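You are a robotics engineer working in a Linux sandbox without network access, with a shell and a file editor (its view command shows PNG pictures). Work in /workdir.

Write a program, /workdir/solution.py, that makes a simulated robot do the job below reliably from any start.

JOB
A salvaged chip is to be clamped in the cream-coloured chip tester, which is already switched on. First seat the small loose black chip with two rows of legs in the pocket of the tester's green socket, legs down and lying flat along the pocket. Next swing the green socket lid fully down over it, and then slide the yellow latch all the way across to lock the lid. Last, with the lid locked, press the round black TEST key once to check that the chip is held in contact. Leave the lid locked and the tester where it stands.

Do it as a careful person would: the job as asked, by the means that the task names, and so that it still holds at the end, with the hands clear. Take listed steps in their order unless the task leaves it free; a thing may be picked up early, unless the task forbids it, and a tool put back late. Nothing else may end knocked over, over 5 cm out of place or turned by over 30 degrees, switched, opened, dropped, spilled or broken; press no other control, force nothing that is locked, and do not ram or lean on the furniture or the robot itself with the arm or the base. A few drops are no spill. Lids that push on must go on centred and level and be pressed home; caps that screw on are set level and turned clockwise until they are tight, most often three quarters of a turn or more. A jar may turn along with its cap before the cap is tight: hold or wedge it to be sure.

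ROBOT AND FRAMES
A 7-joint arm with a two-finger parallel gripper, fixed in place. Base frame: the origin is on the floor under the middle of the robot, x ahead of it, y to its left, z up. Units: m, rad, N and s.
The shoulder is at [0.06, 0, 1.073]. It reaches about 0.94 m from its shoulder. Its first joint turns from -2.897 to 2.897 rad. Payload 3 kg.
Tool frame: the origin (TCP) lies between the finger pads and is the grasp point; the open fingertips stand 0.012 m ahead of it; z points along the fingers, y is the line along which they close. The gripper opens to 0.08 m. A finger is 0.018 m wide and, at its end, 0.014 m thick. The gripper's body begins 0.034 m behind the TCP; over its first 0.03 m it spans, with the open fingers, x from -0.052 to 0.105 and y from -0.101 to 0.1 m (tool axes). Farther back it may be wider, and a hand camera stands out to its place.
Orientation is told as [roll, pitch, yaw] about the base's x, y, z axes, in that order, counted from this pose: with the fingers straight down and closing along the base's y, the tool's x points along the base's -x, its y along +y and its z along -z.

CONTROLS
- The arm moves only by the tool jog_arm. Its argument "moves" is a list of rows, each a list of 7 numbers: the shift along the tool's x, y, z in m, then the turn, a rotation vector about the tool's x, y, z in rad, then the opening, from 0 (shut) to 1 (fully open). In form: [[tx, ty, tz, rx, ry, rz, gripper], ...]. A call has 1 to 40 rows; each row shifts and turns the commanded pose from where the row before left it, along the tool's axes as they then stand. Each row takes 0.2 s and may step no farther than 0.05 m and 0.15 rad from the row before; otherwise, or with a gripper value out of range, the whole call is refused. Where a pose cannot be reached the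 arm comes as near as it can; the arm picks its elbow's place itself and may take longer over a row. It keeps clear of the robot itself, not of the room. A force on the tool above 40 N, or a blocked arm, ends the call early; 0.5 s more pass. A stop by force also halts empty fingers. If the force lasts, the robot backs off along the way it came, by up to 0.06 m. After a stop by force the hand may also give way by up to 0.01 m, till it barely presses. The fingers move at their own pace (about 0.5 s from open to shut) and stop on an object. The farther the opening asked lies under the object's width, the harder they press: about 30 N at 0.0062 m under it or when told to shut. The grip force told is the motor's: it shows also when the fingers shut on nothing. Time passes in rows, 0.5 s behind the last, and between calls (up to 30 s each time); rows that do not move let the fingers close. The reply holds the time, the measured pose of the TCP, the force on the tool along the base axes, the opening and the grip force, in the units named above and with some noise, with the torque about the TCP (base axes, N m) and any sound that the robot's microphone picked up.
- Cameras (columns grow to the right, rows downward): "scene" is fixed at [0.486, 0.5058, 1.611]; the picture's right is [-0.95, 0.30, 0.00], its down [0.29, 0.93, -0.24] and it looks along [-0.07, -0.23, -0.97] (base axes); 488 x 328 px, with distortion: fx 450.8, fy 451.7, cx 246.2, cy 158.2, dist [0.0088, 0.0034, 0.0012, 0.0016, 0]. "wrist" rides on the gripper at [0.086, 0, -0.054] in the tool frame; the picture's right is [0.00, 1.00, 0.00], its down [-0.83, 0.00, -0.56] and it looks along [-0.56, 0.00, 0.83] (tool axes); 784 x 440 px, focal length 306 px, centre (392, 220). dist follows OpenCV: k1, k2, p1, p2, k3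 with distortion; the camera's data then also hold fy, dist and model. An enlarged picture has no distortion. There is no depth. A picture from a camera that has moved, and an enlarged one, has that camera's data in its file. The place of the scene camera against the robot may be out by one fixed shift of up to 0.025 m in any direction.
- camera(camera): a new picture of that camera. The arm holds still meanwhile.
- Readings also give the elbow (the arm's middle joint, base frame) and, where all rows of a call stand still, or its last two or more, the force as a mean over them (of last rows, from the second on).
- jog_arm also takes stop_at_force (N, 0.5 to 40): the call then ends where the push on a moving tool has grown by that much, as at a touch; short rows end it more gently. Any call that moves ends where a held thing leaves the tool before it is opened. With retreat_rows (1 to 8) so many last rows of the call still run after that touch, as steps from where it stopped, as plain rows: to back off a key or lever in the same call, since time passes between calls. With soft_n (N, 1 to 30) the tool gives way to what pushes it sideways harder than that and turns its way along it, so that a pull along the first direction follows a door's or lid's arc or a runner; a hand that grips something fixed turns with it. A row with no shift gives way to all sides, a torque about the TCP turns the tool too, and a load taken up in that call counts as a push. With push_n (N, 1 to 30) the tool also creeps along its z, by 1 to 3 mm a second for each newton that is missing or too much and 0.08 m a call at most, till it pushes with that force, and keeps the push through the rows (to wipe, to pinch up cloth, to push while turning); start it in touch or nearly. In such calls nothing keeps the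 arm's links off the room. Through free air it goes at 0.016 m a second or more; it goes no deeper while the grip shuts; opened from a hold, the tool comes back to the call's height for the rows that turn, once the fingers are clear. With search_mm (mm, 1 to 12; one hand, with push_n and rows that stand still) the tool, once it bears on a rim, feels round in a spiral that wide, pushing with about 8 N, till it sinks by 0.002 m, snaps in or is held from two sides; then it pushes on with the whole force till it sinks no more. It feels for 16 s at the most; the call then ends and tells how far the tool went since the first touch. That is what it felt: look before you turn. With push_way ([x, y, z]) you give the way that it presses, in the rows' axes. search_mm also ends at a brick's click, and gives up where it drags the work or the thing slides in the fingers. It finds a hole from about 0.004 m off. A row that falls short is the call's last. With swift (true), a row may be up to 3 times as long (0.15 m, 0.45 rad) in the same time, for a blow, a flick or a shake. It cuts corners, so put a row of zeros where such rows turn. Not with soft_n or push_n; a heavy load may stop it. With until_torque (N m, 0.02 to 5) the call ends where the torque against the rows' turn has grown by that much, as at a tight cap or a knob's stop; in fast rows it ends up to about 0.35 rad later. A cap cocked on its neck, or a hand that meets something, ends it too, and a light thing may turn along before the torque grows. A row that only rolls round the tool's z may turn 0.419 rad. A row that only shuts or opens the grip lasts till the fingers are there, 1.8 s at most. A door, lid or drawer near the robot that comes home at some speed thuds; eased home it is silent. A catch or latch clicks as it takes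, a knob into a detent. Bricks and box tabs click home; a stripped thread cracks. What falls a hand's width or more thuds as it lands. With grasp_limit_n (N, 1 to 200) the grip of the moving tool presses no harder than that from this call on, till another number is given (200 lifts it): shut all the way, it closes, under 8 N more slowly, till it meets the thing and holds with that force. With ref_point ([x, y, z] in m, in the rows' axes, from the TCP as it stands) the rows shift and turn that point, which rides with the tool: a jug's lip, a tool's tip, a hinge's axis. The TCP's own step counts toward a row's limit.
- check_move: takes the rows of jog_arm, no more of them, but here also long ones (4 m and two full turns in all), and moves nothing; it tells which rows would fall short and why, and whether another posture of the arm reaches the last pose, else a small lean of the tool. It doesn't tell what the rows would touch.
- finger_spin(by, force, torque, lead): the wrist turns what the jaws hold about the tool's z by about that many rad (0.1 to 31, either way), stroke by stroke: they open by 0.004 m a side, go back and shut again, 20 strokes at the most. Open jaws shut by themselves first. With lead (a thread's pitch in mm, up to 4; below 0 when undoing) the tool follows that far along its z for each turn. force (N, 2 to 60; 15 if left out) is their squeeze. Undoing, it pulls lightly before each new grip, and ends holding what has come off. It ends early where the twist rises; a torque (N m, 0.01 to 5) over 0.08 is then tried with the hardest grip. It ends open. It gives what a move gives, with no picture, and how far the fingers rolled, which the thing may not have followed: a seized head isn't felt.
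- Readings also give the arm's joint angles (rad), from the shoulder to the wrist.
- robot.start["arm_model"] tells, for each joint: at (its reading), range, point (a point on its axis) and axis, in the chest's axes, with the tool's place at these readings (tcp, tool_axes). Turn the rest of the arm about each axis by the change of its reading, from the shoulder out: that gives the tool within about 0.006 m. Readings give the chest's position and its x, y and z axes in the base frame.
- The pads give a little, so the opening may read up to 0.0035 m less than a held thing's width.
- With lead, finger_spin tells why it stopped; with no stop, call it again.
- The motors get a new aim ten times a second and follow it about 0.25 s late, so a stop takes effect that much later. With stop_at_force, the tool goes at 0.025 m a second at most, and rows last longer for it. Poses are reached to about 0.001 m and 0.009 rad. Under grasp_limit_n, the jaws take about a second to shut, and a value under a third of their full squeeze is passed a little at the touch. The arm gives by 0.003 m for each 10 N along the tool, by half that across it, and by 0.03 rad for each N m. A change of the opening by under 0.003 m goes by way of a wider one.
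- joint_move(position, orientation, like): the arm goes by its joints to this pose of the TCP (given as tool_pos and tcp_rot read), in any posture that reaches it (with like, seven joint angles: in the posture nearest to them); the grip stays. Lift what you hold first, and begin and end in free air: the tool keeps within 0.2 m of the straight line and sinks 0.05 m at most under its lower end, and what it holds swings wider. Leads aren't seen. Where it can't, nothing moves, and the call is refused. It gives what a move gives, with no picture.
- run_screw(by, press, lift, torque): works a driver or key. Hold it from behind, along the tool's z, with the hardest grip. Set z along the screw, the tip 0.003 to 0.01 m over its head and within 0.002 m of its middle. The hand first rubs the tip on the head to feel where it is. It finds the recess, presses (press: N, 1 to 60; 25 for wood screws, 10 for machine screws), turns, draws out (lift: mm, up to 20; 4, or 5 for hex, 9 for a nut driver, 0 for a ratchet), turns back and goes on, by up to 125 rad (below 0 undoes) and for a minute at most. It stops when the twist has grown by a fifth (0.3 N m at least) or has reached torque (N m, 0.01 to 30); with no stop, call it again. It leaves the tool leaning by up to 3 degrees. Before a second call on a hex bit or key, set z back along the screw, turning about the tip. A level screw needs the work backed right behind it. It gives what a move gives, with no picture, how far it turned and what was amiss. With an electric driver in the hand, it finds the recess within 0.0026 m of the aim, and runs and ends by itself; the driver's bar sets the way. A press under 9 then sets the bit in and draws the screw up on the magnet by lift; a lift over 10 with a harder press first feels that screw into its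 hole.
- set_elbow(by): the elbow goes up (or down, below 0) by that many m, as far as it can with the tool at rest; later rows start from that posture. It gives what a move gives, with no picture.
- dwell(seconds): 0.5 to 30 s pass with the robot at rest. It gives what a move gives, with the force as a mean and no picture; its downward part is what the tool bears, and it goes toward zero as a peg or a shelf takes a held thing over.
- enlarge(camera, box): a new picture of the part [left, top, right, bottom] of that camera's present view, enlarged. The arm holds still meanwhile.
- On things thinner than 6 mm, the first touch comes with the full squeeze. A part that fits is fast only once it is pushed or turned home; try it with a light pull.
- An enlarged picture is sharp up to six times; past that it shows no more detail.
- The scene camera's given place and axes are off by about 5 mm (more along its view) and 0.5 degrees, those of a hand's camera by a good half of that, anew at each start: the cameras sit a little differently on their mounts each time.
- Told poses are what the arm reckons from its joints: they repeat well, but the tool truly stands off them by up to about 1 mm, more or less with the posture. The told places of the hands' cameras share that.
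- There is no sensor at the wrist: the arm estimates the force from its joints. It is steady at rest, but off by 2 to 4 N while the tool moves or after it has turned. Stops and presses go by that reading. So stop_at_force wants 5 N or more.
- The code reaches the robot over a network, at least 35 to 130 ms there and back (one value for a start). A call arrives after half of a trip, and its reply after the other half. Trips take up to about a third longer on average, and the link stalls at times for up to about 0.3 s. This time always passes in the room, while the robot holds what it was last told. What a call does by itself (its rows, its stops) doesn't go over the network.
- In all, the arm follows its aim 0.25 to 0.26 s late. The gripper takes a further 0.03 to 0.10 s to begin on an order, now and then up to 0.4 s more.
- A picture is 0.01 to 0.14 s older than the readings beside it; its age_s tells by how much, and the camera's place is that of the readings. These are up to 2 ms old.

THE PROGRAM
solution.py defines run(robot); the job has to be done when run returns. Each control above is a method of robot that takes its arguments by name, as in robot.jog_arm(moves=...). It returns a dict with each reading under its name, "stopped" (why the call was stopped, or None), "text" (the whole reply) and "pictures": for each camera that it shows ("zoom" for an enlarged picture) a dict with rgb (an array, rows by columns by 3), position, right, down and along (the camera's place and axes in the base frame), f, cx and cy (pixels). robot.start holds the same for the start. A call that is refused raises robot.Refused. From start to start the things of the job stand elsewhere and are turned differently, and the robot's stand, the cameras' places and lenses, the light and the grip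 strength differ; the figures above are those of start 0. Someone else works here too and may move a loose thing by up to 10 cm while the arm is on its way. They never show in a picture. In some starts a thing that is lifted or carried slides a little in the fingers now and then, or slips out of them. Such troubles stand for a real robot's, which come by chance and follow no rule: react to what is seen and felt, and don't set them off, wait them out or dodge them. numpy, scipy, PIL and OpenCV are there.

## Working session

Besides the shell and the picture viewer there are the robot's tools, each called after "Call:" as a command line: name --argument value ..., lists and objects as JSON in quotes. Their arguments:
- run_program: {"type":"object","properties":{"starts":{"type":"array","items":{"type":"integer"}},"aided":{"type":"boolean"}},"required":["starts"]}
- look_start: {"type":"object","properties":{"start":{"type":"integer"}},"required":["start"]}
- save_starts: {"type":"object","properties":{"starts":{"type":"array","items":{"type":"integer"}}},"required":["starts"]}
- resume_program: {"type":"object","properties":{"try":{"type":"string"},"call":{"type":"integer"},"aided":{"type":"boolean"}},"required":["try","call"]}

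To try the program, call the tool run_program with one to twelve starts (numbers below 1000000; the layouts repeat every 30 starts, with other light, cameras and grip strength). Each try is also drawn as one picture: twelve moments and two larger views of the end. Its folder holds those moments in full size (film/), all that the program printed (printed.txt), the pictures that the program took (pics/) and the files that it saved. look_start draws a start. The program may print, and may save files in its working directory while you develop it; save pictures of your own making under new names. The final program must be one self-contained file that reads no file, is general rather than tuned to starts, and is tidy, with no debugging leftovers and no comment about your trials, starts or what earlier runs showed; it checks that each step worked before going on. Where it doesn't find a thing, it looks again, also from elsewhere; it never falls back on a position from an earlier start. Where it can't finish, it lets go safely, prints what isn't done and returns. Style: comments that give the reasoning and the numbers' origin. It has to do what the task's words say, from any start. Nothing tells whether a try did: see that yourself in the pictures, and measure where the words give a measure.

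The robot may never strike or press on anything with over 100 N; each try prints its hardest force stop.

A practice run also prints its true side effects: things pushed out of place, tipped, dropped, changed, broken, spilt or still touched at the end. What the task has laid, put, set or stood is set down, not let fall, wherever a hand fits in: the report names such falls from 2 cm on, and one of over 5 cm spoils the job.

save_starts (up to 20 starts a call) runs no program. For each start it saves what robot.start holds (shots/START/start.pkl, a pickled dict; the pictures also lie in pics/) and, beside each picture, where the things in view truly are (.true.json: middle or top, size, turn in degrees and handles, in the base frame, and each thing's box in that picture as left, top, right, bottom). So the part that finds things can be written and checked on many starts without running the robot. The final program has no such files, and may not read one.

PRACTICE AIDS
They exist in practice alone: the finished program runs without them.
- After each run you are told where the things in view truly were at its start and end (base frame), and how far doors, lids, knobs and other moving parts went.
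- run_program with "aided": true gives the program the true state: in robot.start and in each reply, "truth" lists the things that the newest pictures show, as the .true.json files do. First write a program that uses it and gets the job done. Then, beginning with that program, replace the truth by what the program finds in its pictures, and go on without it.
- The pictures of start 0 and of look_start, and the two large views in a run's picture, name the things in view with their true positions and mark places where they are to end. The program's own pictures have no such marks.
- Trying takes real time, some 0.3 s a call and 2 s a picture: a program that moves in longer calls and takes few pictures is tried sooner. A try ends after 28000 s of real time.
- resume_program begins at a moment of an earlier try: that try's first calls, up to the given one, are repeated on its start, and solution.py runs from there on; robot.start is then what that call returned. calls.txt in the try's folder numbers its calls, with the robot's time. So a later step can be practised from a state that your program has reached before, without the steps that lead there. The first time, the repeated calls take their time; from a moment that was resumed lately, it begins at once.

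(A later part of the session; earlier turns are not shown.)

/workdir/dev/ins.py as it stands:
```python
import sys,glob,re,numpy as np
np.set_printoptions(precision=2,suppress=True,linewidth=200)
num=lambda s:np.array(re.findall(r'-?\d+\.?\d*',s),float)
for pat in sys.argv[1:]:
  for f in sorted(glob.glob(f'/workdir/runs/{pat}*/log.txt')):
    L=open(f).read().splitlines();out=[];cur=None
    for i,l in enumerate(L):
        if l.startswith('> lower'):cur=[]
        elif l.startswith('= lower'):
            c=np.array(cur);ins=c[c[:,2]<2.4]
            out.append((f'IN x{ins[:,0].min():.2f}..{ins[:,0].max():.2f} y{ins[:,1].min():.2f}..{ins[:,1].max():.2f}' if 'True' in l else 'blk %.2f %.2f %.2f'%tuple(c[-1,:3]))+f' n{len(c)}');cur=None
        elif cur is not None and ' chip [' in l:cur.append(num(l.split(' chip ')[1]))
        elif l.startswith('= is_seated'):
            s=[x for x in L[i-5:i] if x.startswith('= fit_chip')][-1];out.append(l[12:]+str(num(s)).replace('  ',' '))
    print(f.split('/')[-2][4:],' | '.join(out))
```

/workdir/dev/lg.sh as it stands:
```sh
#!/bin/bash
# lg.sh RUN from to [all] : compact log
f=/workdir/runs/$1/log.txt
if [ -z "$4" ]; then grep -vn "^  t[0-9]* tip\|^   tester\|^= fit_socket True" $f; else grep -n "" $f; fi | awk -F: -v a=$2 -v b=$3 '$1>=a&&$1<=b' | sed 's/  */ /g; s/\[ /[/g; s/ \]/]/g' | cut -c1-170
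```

Call:
run_program --starts '[60,63,64,66,67,68,69,88]'

```text
start 60: the program ran to its end; ended at 141 s after 99 calls; force stops 0; side effects: none; picture: runs/029_start60/film.png
truly, at the start (base frame, m): logic chip middle [0.505, 0.471, 0.743], turned -68.0 degrees; test socket top [0.645, 0.4, 0.774], turned -90.0 degrees; test socket lid middle [0.667, 0.4, 0.806], turned to 100.0 degrees (shut 0.0, open 100.0); test socket latch middle [0.626, 0.433, 0.785], slid to 0.0 (shut 0.007, open 0.0); test key middle [0.588, 0.365, 0.776], slid to -0.0 (shut 0.0, open 0.002); chip tester switch middle [0.585, 0.425, 0.779], slid to 0.01 (shut 0.0, open 0.01); chip tester middle [0.64, 0.4, 0.763], turned -90.0 degrees; supply trimmer middle [0.646, 0.356, 0.777], turned to 120.0 degrees (shut 0.0, open 240.0)
truly, at the end (base frame, m): test socket top [0.645, 0.4, 0.774], turned -90.0 degrees; test socket lid middle [0.638, 0.4, 0.783], turned to -0.0 degrees (shut 0.0, open 100.0); test socket latch middle [0.626, 0.426, 0.785], slid to 0.007 (shut 0.007, open 0.0); test key middle [0.588, 0.365, 0.776], slid to -0.0 (shut 0.0, open 0.002); supply trimmer middle [0.646, 0.356, 0.777], turned to 120.0 degrees (shut 0.0, open 240.0); chip tester switch middle [0.585, 0.425, 0.779], slid to 0.01 (shut 0.0, open 0.01); chip tester middle [0.64, 0.4, 0.763], turned -90.0 degrees; hot plate dial middle [0.906, 0.3, 0.771], turned to 0.0 degrees (shut 0.0, open 180.0); small blue board middle [0.924, 0.465, 0.742], turned -84.0 degrees; spare circuit board middle [0.79, 0.695, 0.761], turned -90.0 degrees; dusty filter middle [0.978, 0.57, 0.848], turned -90.0 degrees; fume fan switch middle [0.955, 0.54, 0.759], slid to 0.0 (shut 0.0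, open 0.01); perfboard middle [0.924, 0.6, 0.741], turned -90.0 degrees; hot plate middle [0.98, 0.34, 0.781], turned -90.0 degrees; fume fan middle [1.0, 0.57, 0.821], turned -90.0 degrees; green pump nozzle middle [0.779, 0.782, 0.75], turned -3.0 degrees
truly, parts that move: test socket lid turns from 0 (shut) to 100 (open) degrees: 100 at the start, -0 to 100 on the way, -0 at the end; test socket latch slides from 7 (shut) to 0 (open) mm: 0 at the start, 0 to 7 on the way, 7 at the end; test key slides from 0 (shut) to 2 (open) mm: -0 at the start, -0 to -0 on the way, -0 at the end; chip tester switch slides from 0 (shut) to 10 (open) mm: 10 at the start, 10 to 10 on the way, 10 at the end; supply trimmer turns from 0 (shut) to 240 (open) degrees: 120 at the start, 120 to 120 on the way, 120 at the end; hot plate dial turns from 0 (shut) to 180 (open) degrees: 0 at the start, 0 to 0 on the way, 0 at the end; fume fan switch slides from 0 (shut) to 10 (open) mm: 0 at the start, 0 to 0 on the way, 0 at the end
Done: find the tester.
Done: seat the chip.
Done: shut the lid.
Done: lock the latch.
Done: check the contact with TEST.

start 63: the program ran to its end; ended at 291 s after 200 calls; force stops 0; side effects: none; picture: runs/029_start63/film.png
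truly, at the start (base frame, m): logic chip middle [0.51, 0.486, 0.743], turned 163.0 degrees; test socket top [0.595, 0.4, 0.774], turned -90.0 degrees; test socket lid middle [0.617, 0.4, 0.806], turned to 100.0 degrees (shut 0.0, open 100.0); test socket latch middle [0.576, 0.433, 0.785], slid to 0.0 (shut 0.007, open 0.0); test key middle [0.538, 0.365, 0.776], slid to -0.0 (shut 0.0, open 0.002); chip tester switch middle [0.535, 0.425, 0.779], slid to 0.01 (shut 0.0, open 0.01); supply trimmer middle [0.596, 0.356, 0.777], turned to 120.0 degrees (shut 0.0, open 240.0); chip tester middle [0.59, 0.4, 0.763], turned -90.0 degrees
truly, at the end (base frame, m): test socket top [0.595, 0.4, 0.774], turned -90.0 degrees; test socket lid middle [0.588, 0.4, 0.783], turned to -0.0 degrees (shut 0.0, open 100.0); test socket latch middle [0.576, 0.426, 0.785], slid to 0.007 (shut 0.007, open 0.0); test key middle [0.538, 0.365, 0.776], slid to -0.0 (shut 0.0, open 0.002); supply trimmer middle [0.596, 0.356, 0.777], turned to 120.0 degrees (shut 0.0, open 240.0); chip tester switch middle [0.535, 0.425, 0.779], slid to 0.01 (shut 0.0, open 0.01); chip tester middle [0.59, 0.4, 0.763], turned -90.0 degrees; hot plate dial middle [0.856, 0.3, 0.771], turned to 0.0 degrees (shut 0.0, open 180.0); small blue board middle [0.874, 0.465, 0.742], turned -84.0 degrees; spare circuit board middle [0.74, 0.695, 0.761], turned -90.0 degrees; dusty filter middle [0.928, 0.57, 0.848], turned -90.0 degrees; fume fan switch middle [0.905, 0.54, 0.759], slid to 0.0 (shut 0.0, open 0.01); hot plate middle [0.93, 0.34, 0.781], turned -90.0 degrees; perfboard middle [0.874, 0.6, 0.741], turned -90.0 degrees; fume fan middle [0.95, 0.57, 0.821], turned -90.0 degrees; green pump nozzle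 middle [0.729, 0.782, 0.75], turned -3.0 degrees
truly, parts that move: test socket lid turns from 0 (shut) to 100 (open) degrees: 100 at the start, -0 to 100 on the way, -0 at the end; test socket latch slides from 7 (shut) to 0 (open) mm: 0 at the start, 0 to 7 on the way, 7 at the end; test key slides from 0 (shut) to 2 (open) mm: -0 at the start, -0 to -0 on the way, -0 at the end; chip tester switch slides from 0 (shut) to 10 (open) mm: 10 at the start, 10 to 10 on the way, 10 at the end; supply trimmer turns from 0 (shut) to 240 (open) degrees: 120 at the start, 120 to 120 on the way, 120 at the end; hot plate dial turns from 0 (shut) to 180 (open) degrees: 0 at the start, 0 to 0 on the way, 0 at the end; fume fan switch slides from 0 (shut) to 10 (open) mm: 0 at the start, 0 to 0 on the way, 0 at the end
Done: find the tester.
Once more: the chip no longer lies where it did.
Once more: the chip has turned in the fingers.
Done: seat the chip.
Done: shut the lid.
Done: lock the latch.
Done: check the contact with TEST.

start 64: the program ran to its end; ended at 133 s after 89 calls; force stops 0; side effects: none; picture: runs/029_start64/film.png
truly, at the start (base frame, m): logic chip middle [0.16, 0.779, 0.743], turned -52.0 degrees; test socket top [0.35, 0.595, 0.774], turned 0.0 degrees; test socket lid middle [0.35, 0.617, 0.806], turned to 100.0 degrees (shut 0.0, open 100.0); test socket latch middle [0.317, 0.576, 0.785], slid to 0.0 (shut 0.007, open 0.0); test key middle [0.385, 0.538, 0.776], slid to -0.0 (shut 0.0, open 0.002); chip tester switch middle [0.325, 0.535, 0.779], slid to 0.01 (shut 0.0, open 0.01); supply trimmer middle [0.394, 0.596, 0.777], turned to 120.0 degrees (shut 0.0, open 240.0)
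truly, at the end (base frame, m): test socket top [0.351, 0.595, 0.774], turned 0.0 degrees; test socket lid middle [0.351, 0.587, 0.783], turned to -0.0 degrees (shut 0.0, open 100.0); test socket latch middle [0.325, 0.576, 0.785], slid to 0.007 (shut 0.007, open 0.0); test key middle [0.386, 0.538, 0.776], slid to -0.0 (shut 0.0, open 0.002); supply trimmer middle [0.395, 0.596, 0.777], turned to 120.0 degrees (shut 0.0, open 240.0); chip tester switch middle [0.326, 0.535, 0.779], slid to 0.01 (shut 0.0, open 0.01); chip tester middle [0.351, 0.59, 0.763], turned 0.0 degrees; hot plate dial middle [0.45, 0.856, 0.771], turned to 0.0 degrees (shut 0.0, open 180.0); small blue board middle [0.285, 0.874, 0.742], turned 6.0 degrees; spare circuit board middle [0.055, 0.74, 0.761], turned 0.0 degrees; dusty filter middle [0.18, 0.928, 0.848], turned 0.0 degrees; fume fan switch middle [0.21, 0.905, 0.759], slid to 0.0 (shut 0.0, open 0.01); hot plate middle [0.41, 0.93, 0.781], turned 0.0 degrees; perfboard middle [0.15, 0.874, 0.741], turned 0.0 degrees; fume fan middle [0.18, 0.95, 0.821], turned 0.0 degrees; green pump nozzle middle [-0.032, 0.729, 0.75], turned 87.0 degrees
truly, parts that move: test socket lid turns from 0 (shut) to 100 (open) degrees: 100 at the start, -0 to 100 on the way, -0 at the end; test socket latch slides from 7 (shut) to 0 (open) mm: 0 at the start, 0 to 7 on the way, 7 at the end; test key slides from 0 (shut) to 2 (open) mm: -0 at the start, -0 to -0 on the way, -0 at the end; chip tester switch slides from 0 (shut) to 10 (open) mm: 10 at the start, 10 to 10 on the way, 10 at the end; supply trimmer turns from 0 (shut) to 240 (open) degrees: 120 at the start, 120 to 120 on the way, 120 at the end; hot plate dial turns from 0 (shut) to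 180 (open) degrees: 0 at the start, 0 to 0 on the way, 0 at the end; fume fan switch slides from 0 (shut) to 10 (open) mm: 0 at the start, 0 to 0 on the way, 0 at the end
Done: find the tester.
Done: seat the chip.
Done: shut the lid.
Done: lock the latch.
Done: check the contact with TEST.

start 66: the program ran to its end; ended at 161 s after 103 calls; force stops 0; side effects: none; picture: runs/029_start66/film.png
truly, at the start (base frame, m): logic chip middle [0.468, 0.409, 0.743], turned 110.0 degrees; test socket top [0.595, 0.3, 0.774], turned -90.0 degrees; test socket lid middle [0.617, 0.3, 0.806], turned to 100.0 degrees (shut 0.0, open 100.0); test socket latch middle [0.576, 0.333, 0.785], slid to 0.0 (shut 0.007, open 0.0); test key middle [0.538, 0.265, 0.776], slid to -0.0 (shut 0.0, open 0.002); supply trimmer middle [0.596, 0.256, 0.777], turned to 120.0 degrees (shut 0.0, open 240.0); chip tester switch middle [0.535, 0.325, 0.779], slid to 0.01 (shut 0.0, open 0.01); chip tester middle [0.59, 0.3, 0.763], turned -90.0 degrees; black test lead middle [0.745, -0.033, 0.747]; red test lead middle [0.744, -0.118, 0.747]
truly, at the end (base frame, m): test socket top [0.595, 0.299, 0.774], turned -90.0 degrees; test socket lid middle [0.587, 0.299, 0.783], turned to -0.0 degrees (shut 0.0, open 100.0); test socket latch middle [0.576, 0.326, 0.785], slid to 0.007 (shut 0.007, open 0.0); test key middle [0.538, 0.265, 0.776], slid to -0.0 (shut 0.0, open 0.002); supply trimmer middle [0.596, 0.255, 0.777], turned to 120.0 degrees (shut 0.0, open 240.0); chip tester switch middle [0.535, 0.325, 0.779], slid to 0.01 (shut 0.0, open 0.01); chip tester middle [0.59, 0.299, 0.763], turned -90.0 degrees; hot plate dial middle [0.857, 0.2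, 0.771], turned to 0.0 degrees (shut 0.0, open 180.0); spare circuit board middle [0.74, 0.595, 0.761], turned -90.0 degrees; dusty filter middle [0.928, 0.47, 0.848], turned -90.0 degrees; fume fan switch middle [0.905, 0.44, 0.759], slid to 0.0 (shut 0.0, open 0.01); perfboard middle [0.874, 0.5, 0.741], turned -90.0 degrees; hot plate middle [0.93, 0.24, 0.781], turned -90.0 degrees; fume fan middle [0.95, 0.47, 0.821], turned -90.0 degrees; green pump nozzle middle [0.729, 0.682, 0.75], turned -3.0 degrees; hot plate cord middle [1.011, 0.352, 0.75]
truly, parts that move: test socket lid turns from 0 (shut) to 100 (open) degrees: 100 at the start, -0 to 100 on the way, -0 at the end; test socket latch slides from 7 (shut) to 0 (open) mm: 0 at the start, 0 to 7 on the way, 7 at the end; test key slides from 0 (shut) to 2 (open) mm: -0 at the start, -0 to -0 on the way, -0 at the end; supply trimmer turns from 0 (shut) to 240 (open) degrees: 120 at the start, 120 to 120 on the way, 120 at the end; chip tester switch slides from 0 (shut) to 10 (open) mm: 10 at the start, 10 to 10 on the way, 10 at the end; hot plate dial turns from 0 (shut) to 180 (open) degrees: 0 at the start, 0 to 0 on the way, 0 at the end; fume fan switch slides from 0 (shut) to 10 (open) mm: 0 at the start, 0 to 0 on the way, 0 at the end
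Done: find the tester.
Once more: the chip no longer lies where it did.
Done: seat the chip.
Done: shut the lid.
Done: lock the latch.
Done: check the contact with TEST.

start 67: the program ran to its end; ended at 204 s after 147 calls; force stops 0; side effects: none; picture: runs/029_start67/film.png
truly, at the start (base frame, m): logic chip middle [0.638, 0.481, 0.743], turned 126.0 degrees; test socket top [0.545, 0.35, 0.774], turned -90.0 degrees; test socket lid middle [0.567, 0.35, 0.806], turned to 100.0 degrees (shut 0.0, open 100.0); test socket latch middle [0.526, 0.383, 0.785], slid to 0.0 (shut 0.007, open 0.0); test key middle [0.488, 0.315, 0.776], slid to -0.0 (shut 0.0, open 0.002)
truly, at the end (base frame, m): test socket top [0.545, 0.35, 0.774], turned -90.0 degrees; test socket lid middle [0.538, 0.35, 0.783], turned to -0.0 degrees (shut 0.0, open 100.0); test socket latch middle [0.526, 0.376, 0.785], slid to 0.007 (shut 0.007, open 0.0); test key middle [0.488, 0.315, 0.776], slid to -0.0 (shut 0.0, open 0.002); supply trimmer middle [0.546, 0.306, 0.777], turned to 120.0 degrees (shut 0.0, open 240.0); chip tester switch middle [0.485, 0.375, 0.779], slid to 0.01 (shut 0.0, open 0.01); chip tester middle [0.54, 0.35, 0.763], turned -90.0 degrees; hot plate dial middle [0.807, 0.25, 0.771], turned to 0.0 degrees (shut 0.0, open 180.0); small blue board middle [0.824, 0.415, 0.742], turned -84.0 degrees; spare circuit board middle [0.69, 0.645, 0.761], turned -90.0 degrees; dusty filter middle [0.878, 0.52, 0.848], turned -90.0 degrees; fume fan switch middle [0.855, 0.49, 0.759], slid to 0.0 (shut 0.0, open 0.01); hot plate middle [0.88, 0.29, 0.781], turned -90.0 degrees; perfboard middle [0.824, 0.55, 0.741], turned -90.0 degrees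; fume fan middle [0.9, 0.52, 0.821], turned -90.0 degrees; green pump nozzle middle [0.679, 0.732, 0.75], turned -3.0 degrees
truly, parts that move: test socket lid turns from 0 (shut) to 100 (open) degrees: 100 at the start, -0 to 100 on the way, -0 at the end; test socket latch slides from 7 (shut) to 0 (open) mm: 0 at the start, 0 to 7 on the way, 7 at the end; test key slides from 0 (shut) to 2 (open) mm: -0 at the start, -0 to -0 on the way, -0 at the end; chip tester switch slides from 0 (shut) to 10 (open) mm: 10 at the start, 10 to 10 on the way, 10 at the end; hot plate dial turns from 0 (shut) to 180 (open) degrees: 0 at the start, 0 to 0 on the way, 0 at the end; fume fan switch slides from 0 (shut) to 10 (open) mm: 0 at the start, 0 to 0 on the way, 0 at the end; supply trimmer turns from 0 (shut) to 240 (open) degrees: 120 at the start, 120 to 120 on the way, 120 at the end
Done: find the tester.
Once more: the chip has turned in the fingers.
Done: seat the chip.
Done: shut the lid.
Done: lock the latch.
Done: check the contact with TEST.

start 68: the program ran to its end; ended at 193 s after 127 calls; force stops 0; side effects: none; picture: runs/029_start68/film.png
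truly, at the start (base frame, m): logic chip middle [0.532, 0.675, 0.743], turned 103.0 degrees; test socket top [0.595, 0.35, 0.774], turned -90.0 degrees; test socket lid middle [0.617, 0.35, 0.806], turned to 100.0 degrees (shut 0.0, open 100.0); test socket latch middle [0.576, 0.383, 0.785], slid to 0.0 (shut 0.007, open 0.0); test key middle [0.538, 0.315, 0.776], slid to -0.0 (shut 0.0, open 0.002); chip tester switch middle [0.535, 0.375, 0.779], slid to 0.01 (shut 0.0, open 0.01); chip tester middle [0.59, 0.35, 0.763], turned -90.0 degrees
truly, at the end (base frame, m): test socket top [0.595, 0.349, 0.774], turned -90.0 degrees; test socket lid middle [0.588, 0.349, 0.783], turned to -0.0 degrees (shut 0.0, open 100.0); test socket latch middle [0.576, 0.375, 0.785], slid to 0.007 (shut 0.007, open 0.0); test key middle [0.538, 0.314, 0.776], slid to -0.0 (shut 0.0, open 0.002); supply trimmer middle [0.596, 0.305, 0.777], turned to 120.0 degrees (shut 0.0, open 240.0); chip tester switch middle [0.535, 0.374, 0.779], slid to 0.01 (shut 0.0, open 0.01); chip tester middle [0.59, 0.349, 0.763], turned -90.0 degrees; hot plate dial middle [0.856, 0.25, 0.771], turned to 0.0 degrees (shut 0.0, open 180.0); small blue board middle [0.874, 0.415, 0.742], turned -84.0 degrees; spare circuit board middle [0.74, 0.645, 0.761], turned -90.0 degrees; dusty filter middle [0.928, 0.52, 0.848], turned -90.0 degrees; fume fan switch middle [0.905, 0.49, 0.759], slid to 0.0 (shut 0.0, open 0.01); perfboard middle [0.874, 0.55, 0.741], turned -90.0 degrees; hot plate middle [0.93, 0.29, 0.781], turned -90.0 degrees; fume fan middle [0.95, 0.52, 0.821], turned -90.0 degrees; green pump nozzle middle [0.729, 0.732, 0.75], turned -3.0 degrees
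truly, parts that move: test socket lid turns from 0 (shut) to 100 (open) degrees: 100 at the start, -0 to 100 on the way, -0 at the end; test socket latch slides from 7 (shut) to 0 (open) mm: 0 at the start, 0 to 7 on the way, 7 at the end; test key slides from 0 (shut) to 2 (open) mm: -0 at the start, -0 to -0 on the way, -0 at the end; chip tester switch slides from 0 (shut) to 10 (open) mm: 10 at the start, 10 to 10 on the way, 10 at the end; hot plate dial turns from 0 (shut) to 180 (open) degrees: 0 at the start, 0 to 0 on the way, 0 at the end; fume fan switch slides from 0 (shut) to 10 (open) mm: 0 at the start, 0 to 0 on the way, 0 at the end; supply trimmer turns from 0 (shut) to 240 (open) degrees: 120 at the start, 120 to 120 on the way, 120 at the end; green pump release button slides from 0 (shut) to 2 (open) mm: -0 at the start, -0 to -0 on the way, -0 at the end
Done: find the tester.
Done: seat the chip.
Done: shut the lid.
Done: lock the latch.
Done: check the contact with TEST.

start 69: the program ran to its end; ended at 196 s after 128 calls; force stops 0; side effects: none; picture: runs/029_start69/film.png
truly, at the start (base frame, m): logic chip middle [0.535, 0.467, 0.743], turned -55.0 degrees; test socket top [0.545, 0.35, 0.774], turned -90.0 degrees; test socket lid middle [0.567, 0.35, 0.806], turned to 100.0 degrees (shut 0.0, open 100.0); test socket latch middle [0.526, 0.383, 0.785], slid to 0.0 (shut 0.007, open 0.0); test key middle [0.488, 0.315, 0.776], slid to -0.0 (shut 0.0, open 0.002); red test lead middle [0.694, -0.068, 0.747]; black test lead middle [0.695, 0.018, 0.747]; used perfboard middle [0.64, -0.2, 0.741], turned -90.0 degrees; 1 amp fuse middle [0.73, -0.19, 0.747], turned -90.0 degrees; supply trimmer middle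 [0.546, 0.306, 0.777], turned to 120.0 degrees (shut 0.0, open 240.0)
truly, at the end (base frame, m): test socket top [0.545, 0.35, 0.774], turned -90.0 degrees; test socket lid middle [0.538, 0.35, 0.783], turned to -0.0 degrees (shut 0.0, open 100.0); test socket latch middle [0.526, 0.376, 0.785], slid to 0.007 (shut 0.007, open 0.0); test key middle [0.488, 0.315, 0.776], slid to -0.0 (shut 0.0, open 0.002); supply trimmer middle [0.546, 0.306, 0.777], turned to 120.0 degrees (shut 0.0, open 240.0); chip tester switch middle [0.485, 0.375, 0.779], slid to 0.01 (shut 0.0, open 0.01); chip tester middle [0.54, 0.35, 0.763], turned -90.0 degrees; hot plate dial middle [0.806, 0.25, 0.771], turned to 0.0 degrees (shut 0.0, open 180.0); small blue board middle [0.824, 0.415, 0.742], turned -84.0 degrees; spare circuit board middle [0.69, 0.645, 0.761], turned -90.0 degrees; dusty filter middle [0.878, 0.52, 0.848], turned -90.0 degrees; fume fan switch middle [0.855, 0.49, 0.759], slid to 0.0 (shut 0.0, open 0.01); hot plate middle [0.88, 0.29, 0.781], turned -90.0 degrees; perfboard middle [0.824, 0.55, 0.741], turned -90.0 degrees; fume fan middle [0.9, 0.52, 0.821], turned -90.0 degrees; green pump nozzle middle [0.679, 0.732, 0.75], turned -3.0 degrees
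truly, parts that move: test socket lid turns from 0 (shut) to 100 (open) degrees: 100 at the start, -0 to 100 on the way, -0 at the end; test socket latch slides from 7 (shut) to 0 (open) mm: 0 at the start, 0 to 7 on the way, 7 at the end; test key slides from 0 (shut) to 2 (open) mm: -0 at the start, -0 to -0 on the way, -0 at the end; supply trimmer turns from 0 (shut) to 240 (open) degrees: 120 at the start, 120 to 120 on the way, 120 at the end; chip tester switch slides from 0 (shut) to 10 (open) mm: 10 at the start, 10 to 10 on the way, 10 at the end; hot plate dial turns from 0 (shut) to 180 (open) degrees: 0 at the start, 0 to 0 on the way, 0 at the end; fume fan switch slides from 0 (shut) to 10 (open) mm: 0 at the start, 0 to 0 on the way, 0 at the end
Done: find the tester.
Done: seat the chip.
Done: shut the lid.
Done: lock the latch.
Done: check the contact with TEST.

start 88: the program ran to its end; ended at 191 s after 119 calls; force stops 0; side effects: none; picture: runs/029_start88/film.png
truly, at the start (base frame, m): logic chip middle [0.488, 0.379, 0.743], turned -180.0 degrees; test socket top [0.595, 0.35, 0.774], turned -90.0 degrees; test socket lid middle [0.617, 0.35, 0.806], turned to 100.0 degrees (shut 0.0, open 100.0); test socket latch middle [0.576, 0.383, 0.785], slid to 0.0 (shut 0.007, open 0.0); test key middle [0.538, 0.315, 0.776], slid to -0.0 (shut 0.0, open 0.002); chip tester switch middle [0.535, 0.375, 0.779], slid to 0.01 (shut 0.0, open 0.01)
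truly, at the end (base frame, m): test socket top [0.595, 0.35, 0.774], turned -90.0 degrees; test socket lid middle [0.587, 0.35, 0.783], turned to -0.0 degrees (shut 0.0, open 100.0); test socket latch middle [0.576, 0.376, 0.785], slid to 0.007 (shut 0.007, open 0.0); test key middle [0.538, 0.315, 0.776], slid to -0.0 (shut 0.0, open 0.002); supply trimmer middle [0.596, 0.306, 0.777], turned to 120.0 degrees (shut 0.0, open 240.0); chip tester switch middle [0.535, 0.375, 0.779], slid to 0.01 (shut 0.0, open 0.01); chip tester middle [0.59, 0.35, 0.763], turned -90.0 degrees; hot plate dial middle [0.856, 0.25, 0.771], turned to 0.0 degrees (shut 0.0, open 180.0); small blue board middle [0.874, 0.415, 0.742], turned -84.0 degrees; spare circuit board middle [0.74, 0.645, 0.761], turned -90.0 degrees; dusty filter middle [0.928, 0.52, 0.848], turned -90.0 degrees; fume fan switch middle [0.905, 0.49, 0.759], slid to 0.0 (shut 0.0, open 0.01); hot plate middle [0.93, 0.29, 0.781], turned -90.0 degrees; perfboard middle [0.874, 0.55, 0.741], turned -90.0 degrees; fume fan middle [0.95, 0.52, 0.821], turned -90.0 degrees; green pump nozzle middle [0.729, 0.732, 0.75], turned -3.0 degrees
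truly, parts that move: test socket lid turns from 0 (shut) to 100 (open) degrees: 100 at the start, -0 to 100 on the way, -0 at the end; test socket latch slides from 7 (shut) to 0 (open) mm: 0 at the start, 0 to 7 on the way, 7 at the end; test key slides from 0 (shut) to 2 (open) mm: -0 at the start, -0 to -0 on the way, -0 at the end; chip tester switch slides from 0 (shut) to 10 (open) mm: 10 at the start, 10 to 10 on the way, 10 at the end; supply trimmer turns from 0 (shut) to 240 (open) degrees: 120 at the start, 120 to 120 on the way, 120 at the end; hot plate dial turns from 0 (shut) to 180 (open) degrees: 0 at the start, 0 to 0 on the way, 0 at the end; fume fan switch slides from 0 (shut) to 10 (open) mm: 0 at the start, 0 to 0 on the way, 0 at the end
Done: find the tester.
Done: seat the chip.
Done: shut the lid.
Done: lock the latch.
Done: check the contact with TEST.
```

```bash
cd /workdir; for s in 63 67; do n=$(grep -n "turned in" runs/029_start$s/log.txt | cut -d: -f1); m=$(grep -n "> insert" runs/029_start$s/log.txt | head -1| cut -d: -f1); dev/lg.sh 029_start$s $m $n | grep "VIEW\|fit_chip\|= lower" | tr '\n' ' '; echo; dev/lg.sh 029_start$s $((n-14)) $n a | grep tip | tail -6 | cut -c1-130; done; python dev/ins.py 029 | cut -c1-200
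```

```text
131:VIEW 14 132:= fit_chip ([0.05 -1.07 7.23 -0.58 -0.04 -0.66], 0.9939) 150:= lower_into_pocket True 152:VIEW 15 153:= fit_chip ([0.39 -0.49 2.24 5.65 -0.17 -0.13], 1) 
146: t151 tip [0.2 0.6 5.8] tilt -5.8 w 18.7 F [-1. -3. 1.1] chip [0.33 -0.67 3.18 -0.24 0.08 -0.09]
147: t152 tip [0.3 0.7 4.7] tilt -5.8 w 18.7 F [-0.8 -2.8 1.2] chip [0.43 -0.56 2.08 -0.24 0.08 -0.09]
148: t152 tip [0.3 0.7 4.7] tilt -5.8 w 18.7 F [-0.7 -2.7 1.1] chip [0.43 -0.56 2.08 -0.24 0.08 -0.09]
149: t153 tip [0.2 0.7 4.3] tilt -5.8 w 18.7 F [-1.2 -2.6 2.2] chip [0.33 -0.57 1.68 -0.24 0.08 -0.09]
151: t154 tip [0.2 0.7 4.2] tilt -5.8 w 18.7 F [-0.8 -2.2 2.4] chip [0.33 -0.57 1.58 -0.24 0.08 -0.09]
157: t156 tip [0.3 0.5 8.5] tilt -5.8 w 18.7 F [-0.5 -2.2 0.7] chip [0.39 -0.69 6.56 5.53 -0.07 0.01]
61:VIEW 6 62:= fit_chip ([0.87 -0.04 4.39 -0.4 -0.43 -0.02], 1) 74:= lower_into_pocket True 76:VIEW 7 77:= fit_chip ([-0.14 -0.24 2.24 4.86 -0.02 0.1], 0.935) 
70: t68 tip [0. 0.1 9.8] tilt -5.4 w 18.5 F [-3.1 -1.5 2.7] chip [0.07 -0.34 3.82 0.15 -0.22 -0.09]
71: t69 tip [0. -0.1 8.6] tilt -5.4 w 18.5 F [-2.9 -1.3 3.] chip [0.07 -0.54 2.62 0.15 -0.22 -0.09]
72: t69 tip [0. -0.1 8.8] tilt -5.4 w 18.5 F [-2.9 -1.2 2.9] chip [0.07 -0.54 2.82 0.15 -0.22 -0.09]
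73: t70 tip [-0.1 0.1 7.4] tilt -5.4 w 18.5 F [-2.9 -0.7 2.3] chip [-0.03 -0.34 1.42 0.15 -0.22 -0.09]
75: t71 tip [-0.2 0.2 7.7] tilt -5.4 w 18.5 F [-3.1 -0.6 2.7] chip [-0.13 -0.24 1.72 0.15 -0.22 -0.09]
81: t73 tip [-0.3 -0.2 13.1] tilt -5.4 w 18.5 F [-3.4 -0.8 3.4] chip [-0.25 -0.54 7.69 4.95 -0.03 0.03]
start60 IN x0.36..0.46 y-0.10..-0.10 n16 | True[ 0.04 -0.39 0.31 -0.69 -0.34 -0.4  0.84]
start63 IN x0.33..0.43 y-0.57..-0.56 n12 | False[-0.01 1.01 0.34 -0.09 -0.41 -0.78 0.17] | IN x0.52..0.52 y-0.16..-0.16 n7 | True[ 0.22 0.  0.32 -0.69 -0.04 -0.34 0.89]
start64 IN x0.12..0.32 y-0.32..-0.12 n7 | True[-0.65 -0.65 0.81 -0.64 1.64 2.85 0.94]
start66 IN x0.81..0.81 y-1.13..-1.13 n9 | True[-0.18 -0.86 0.28 0.02 1.79 2.37 0.95]
start67 IN x-0.03..-0.03 y-0.34..-0.34 n6 | False[ 0.04 0.75 -0.13 0.94 -0.32 -0.59 0.25] | IN x0.28..0.38 y-0.35..-0.15 n6 | True[-0.03 -0.66 0.6 -0.4  2.13 3.43 0.93]
start68 IN x-0.17..-0.17 y-0.17..-0.17 n17 | True[-0.01 0.21 -0.16 -0.15 0.37 0.79 0.93]
start69 IN x0.08..0.11 y-0.23..-0.13 n15 | True[-0.49 0.82 -0.32 -0.36 0.47 0.99 0.95]
start88 IN x0.01..0.01 y-0.48..-0.48 n10 | True[-0.25 -0.75 0.17 -0.42 0.94 2.72 0.91]
```

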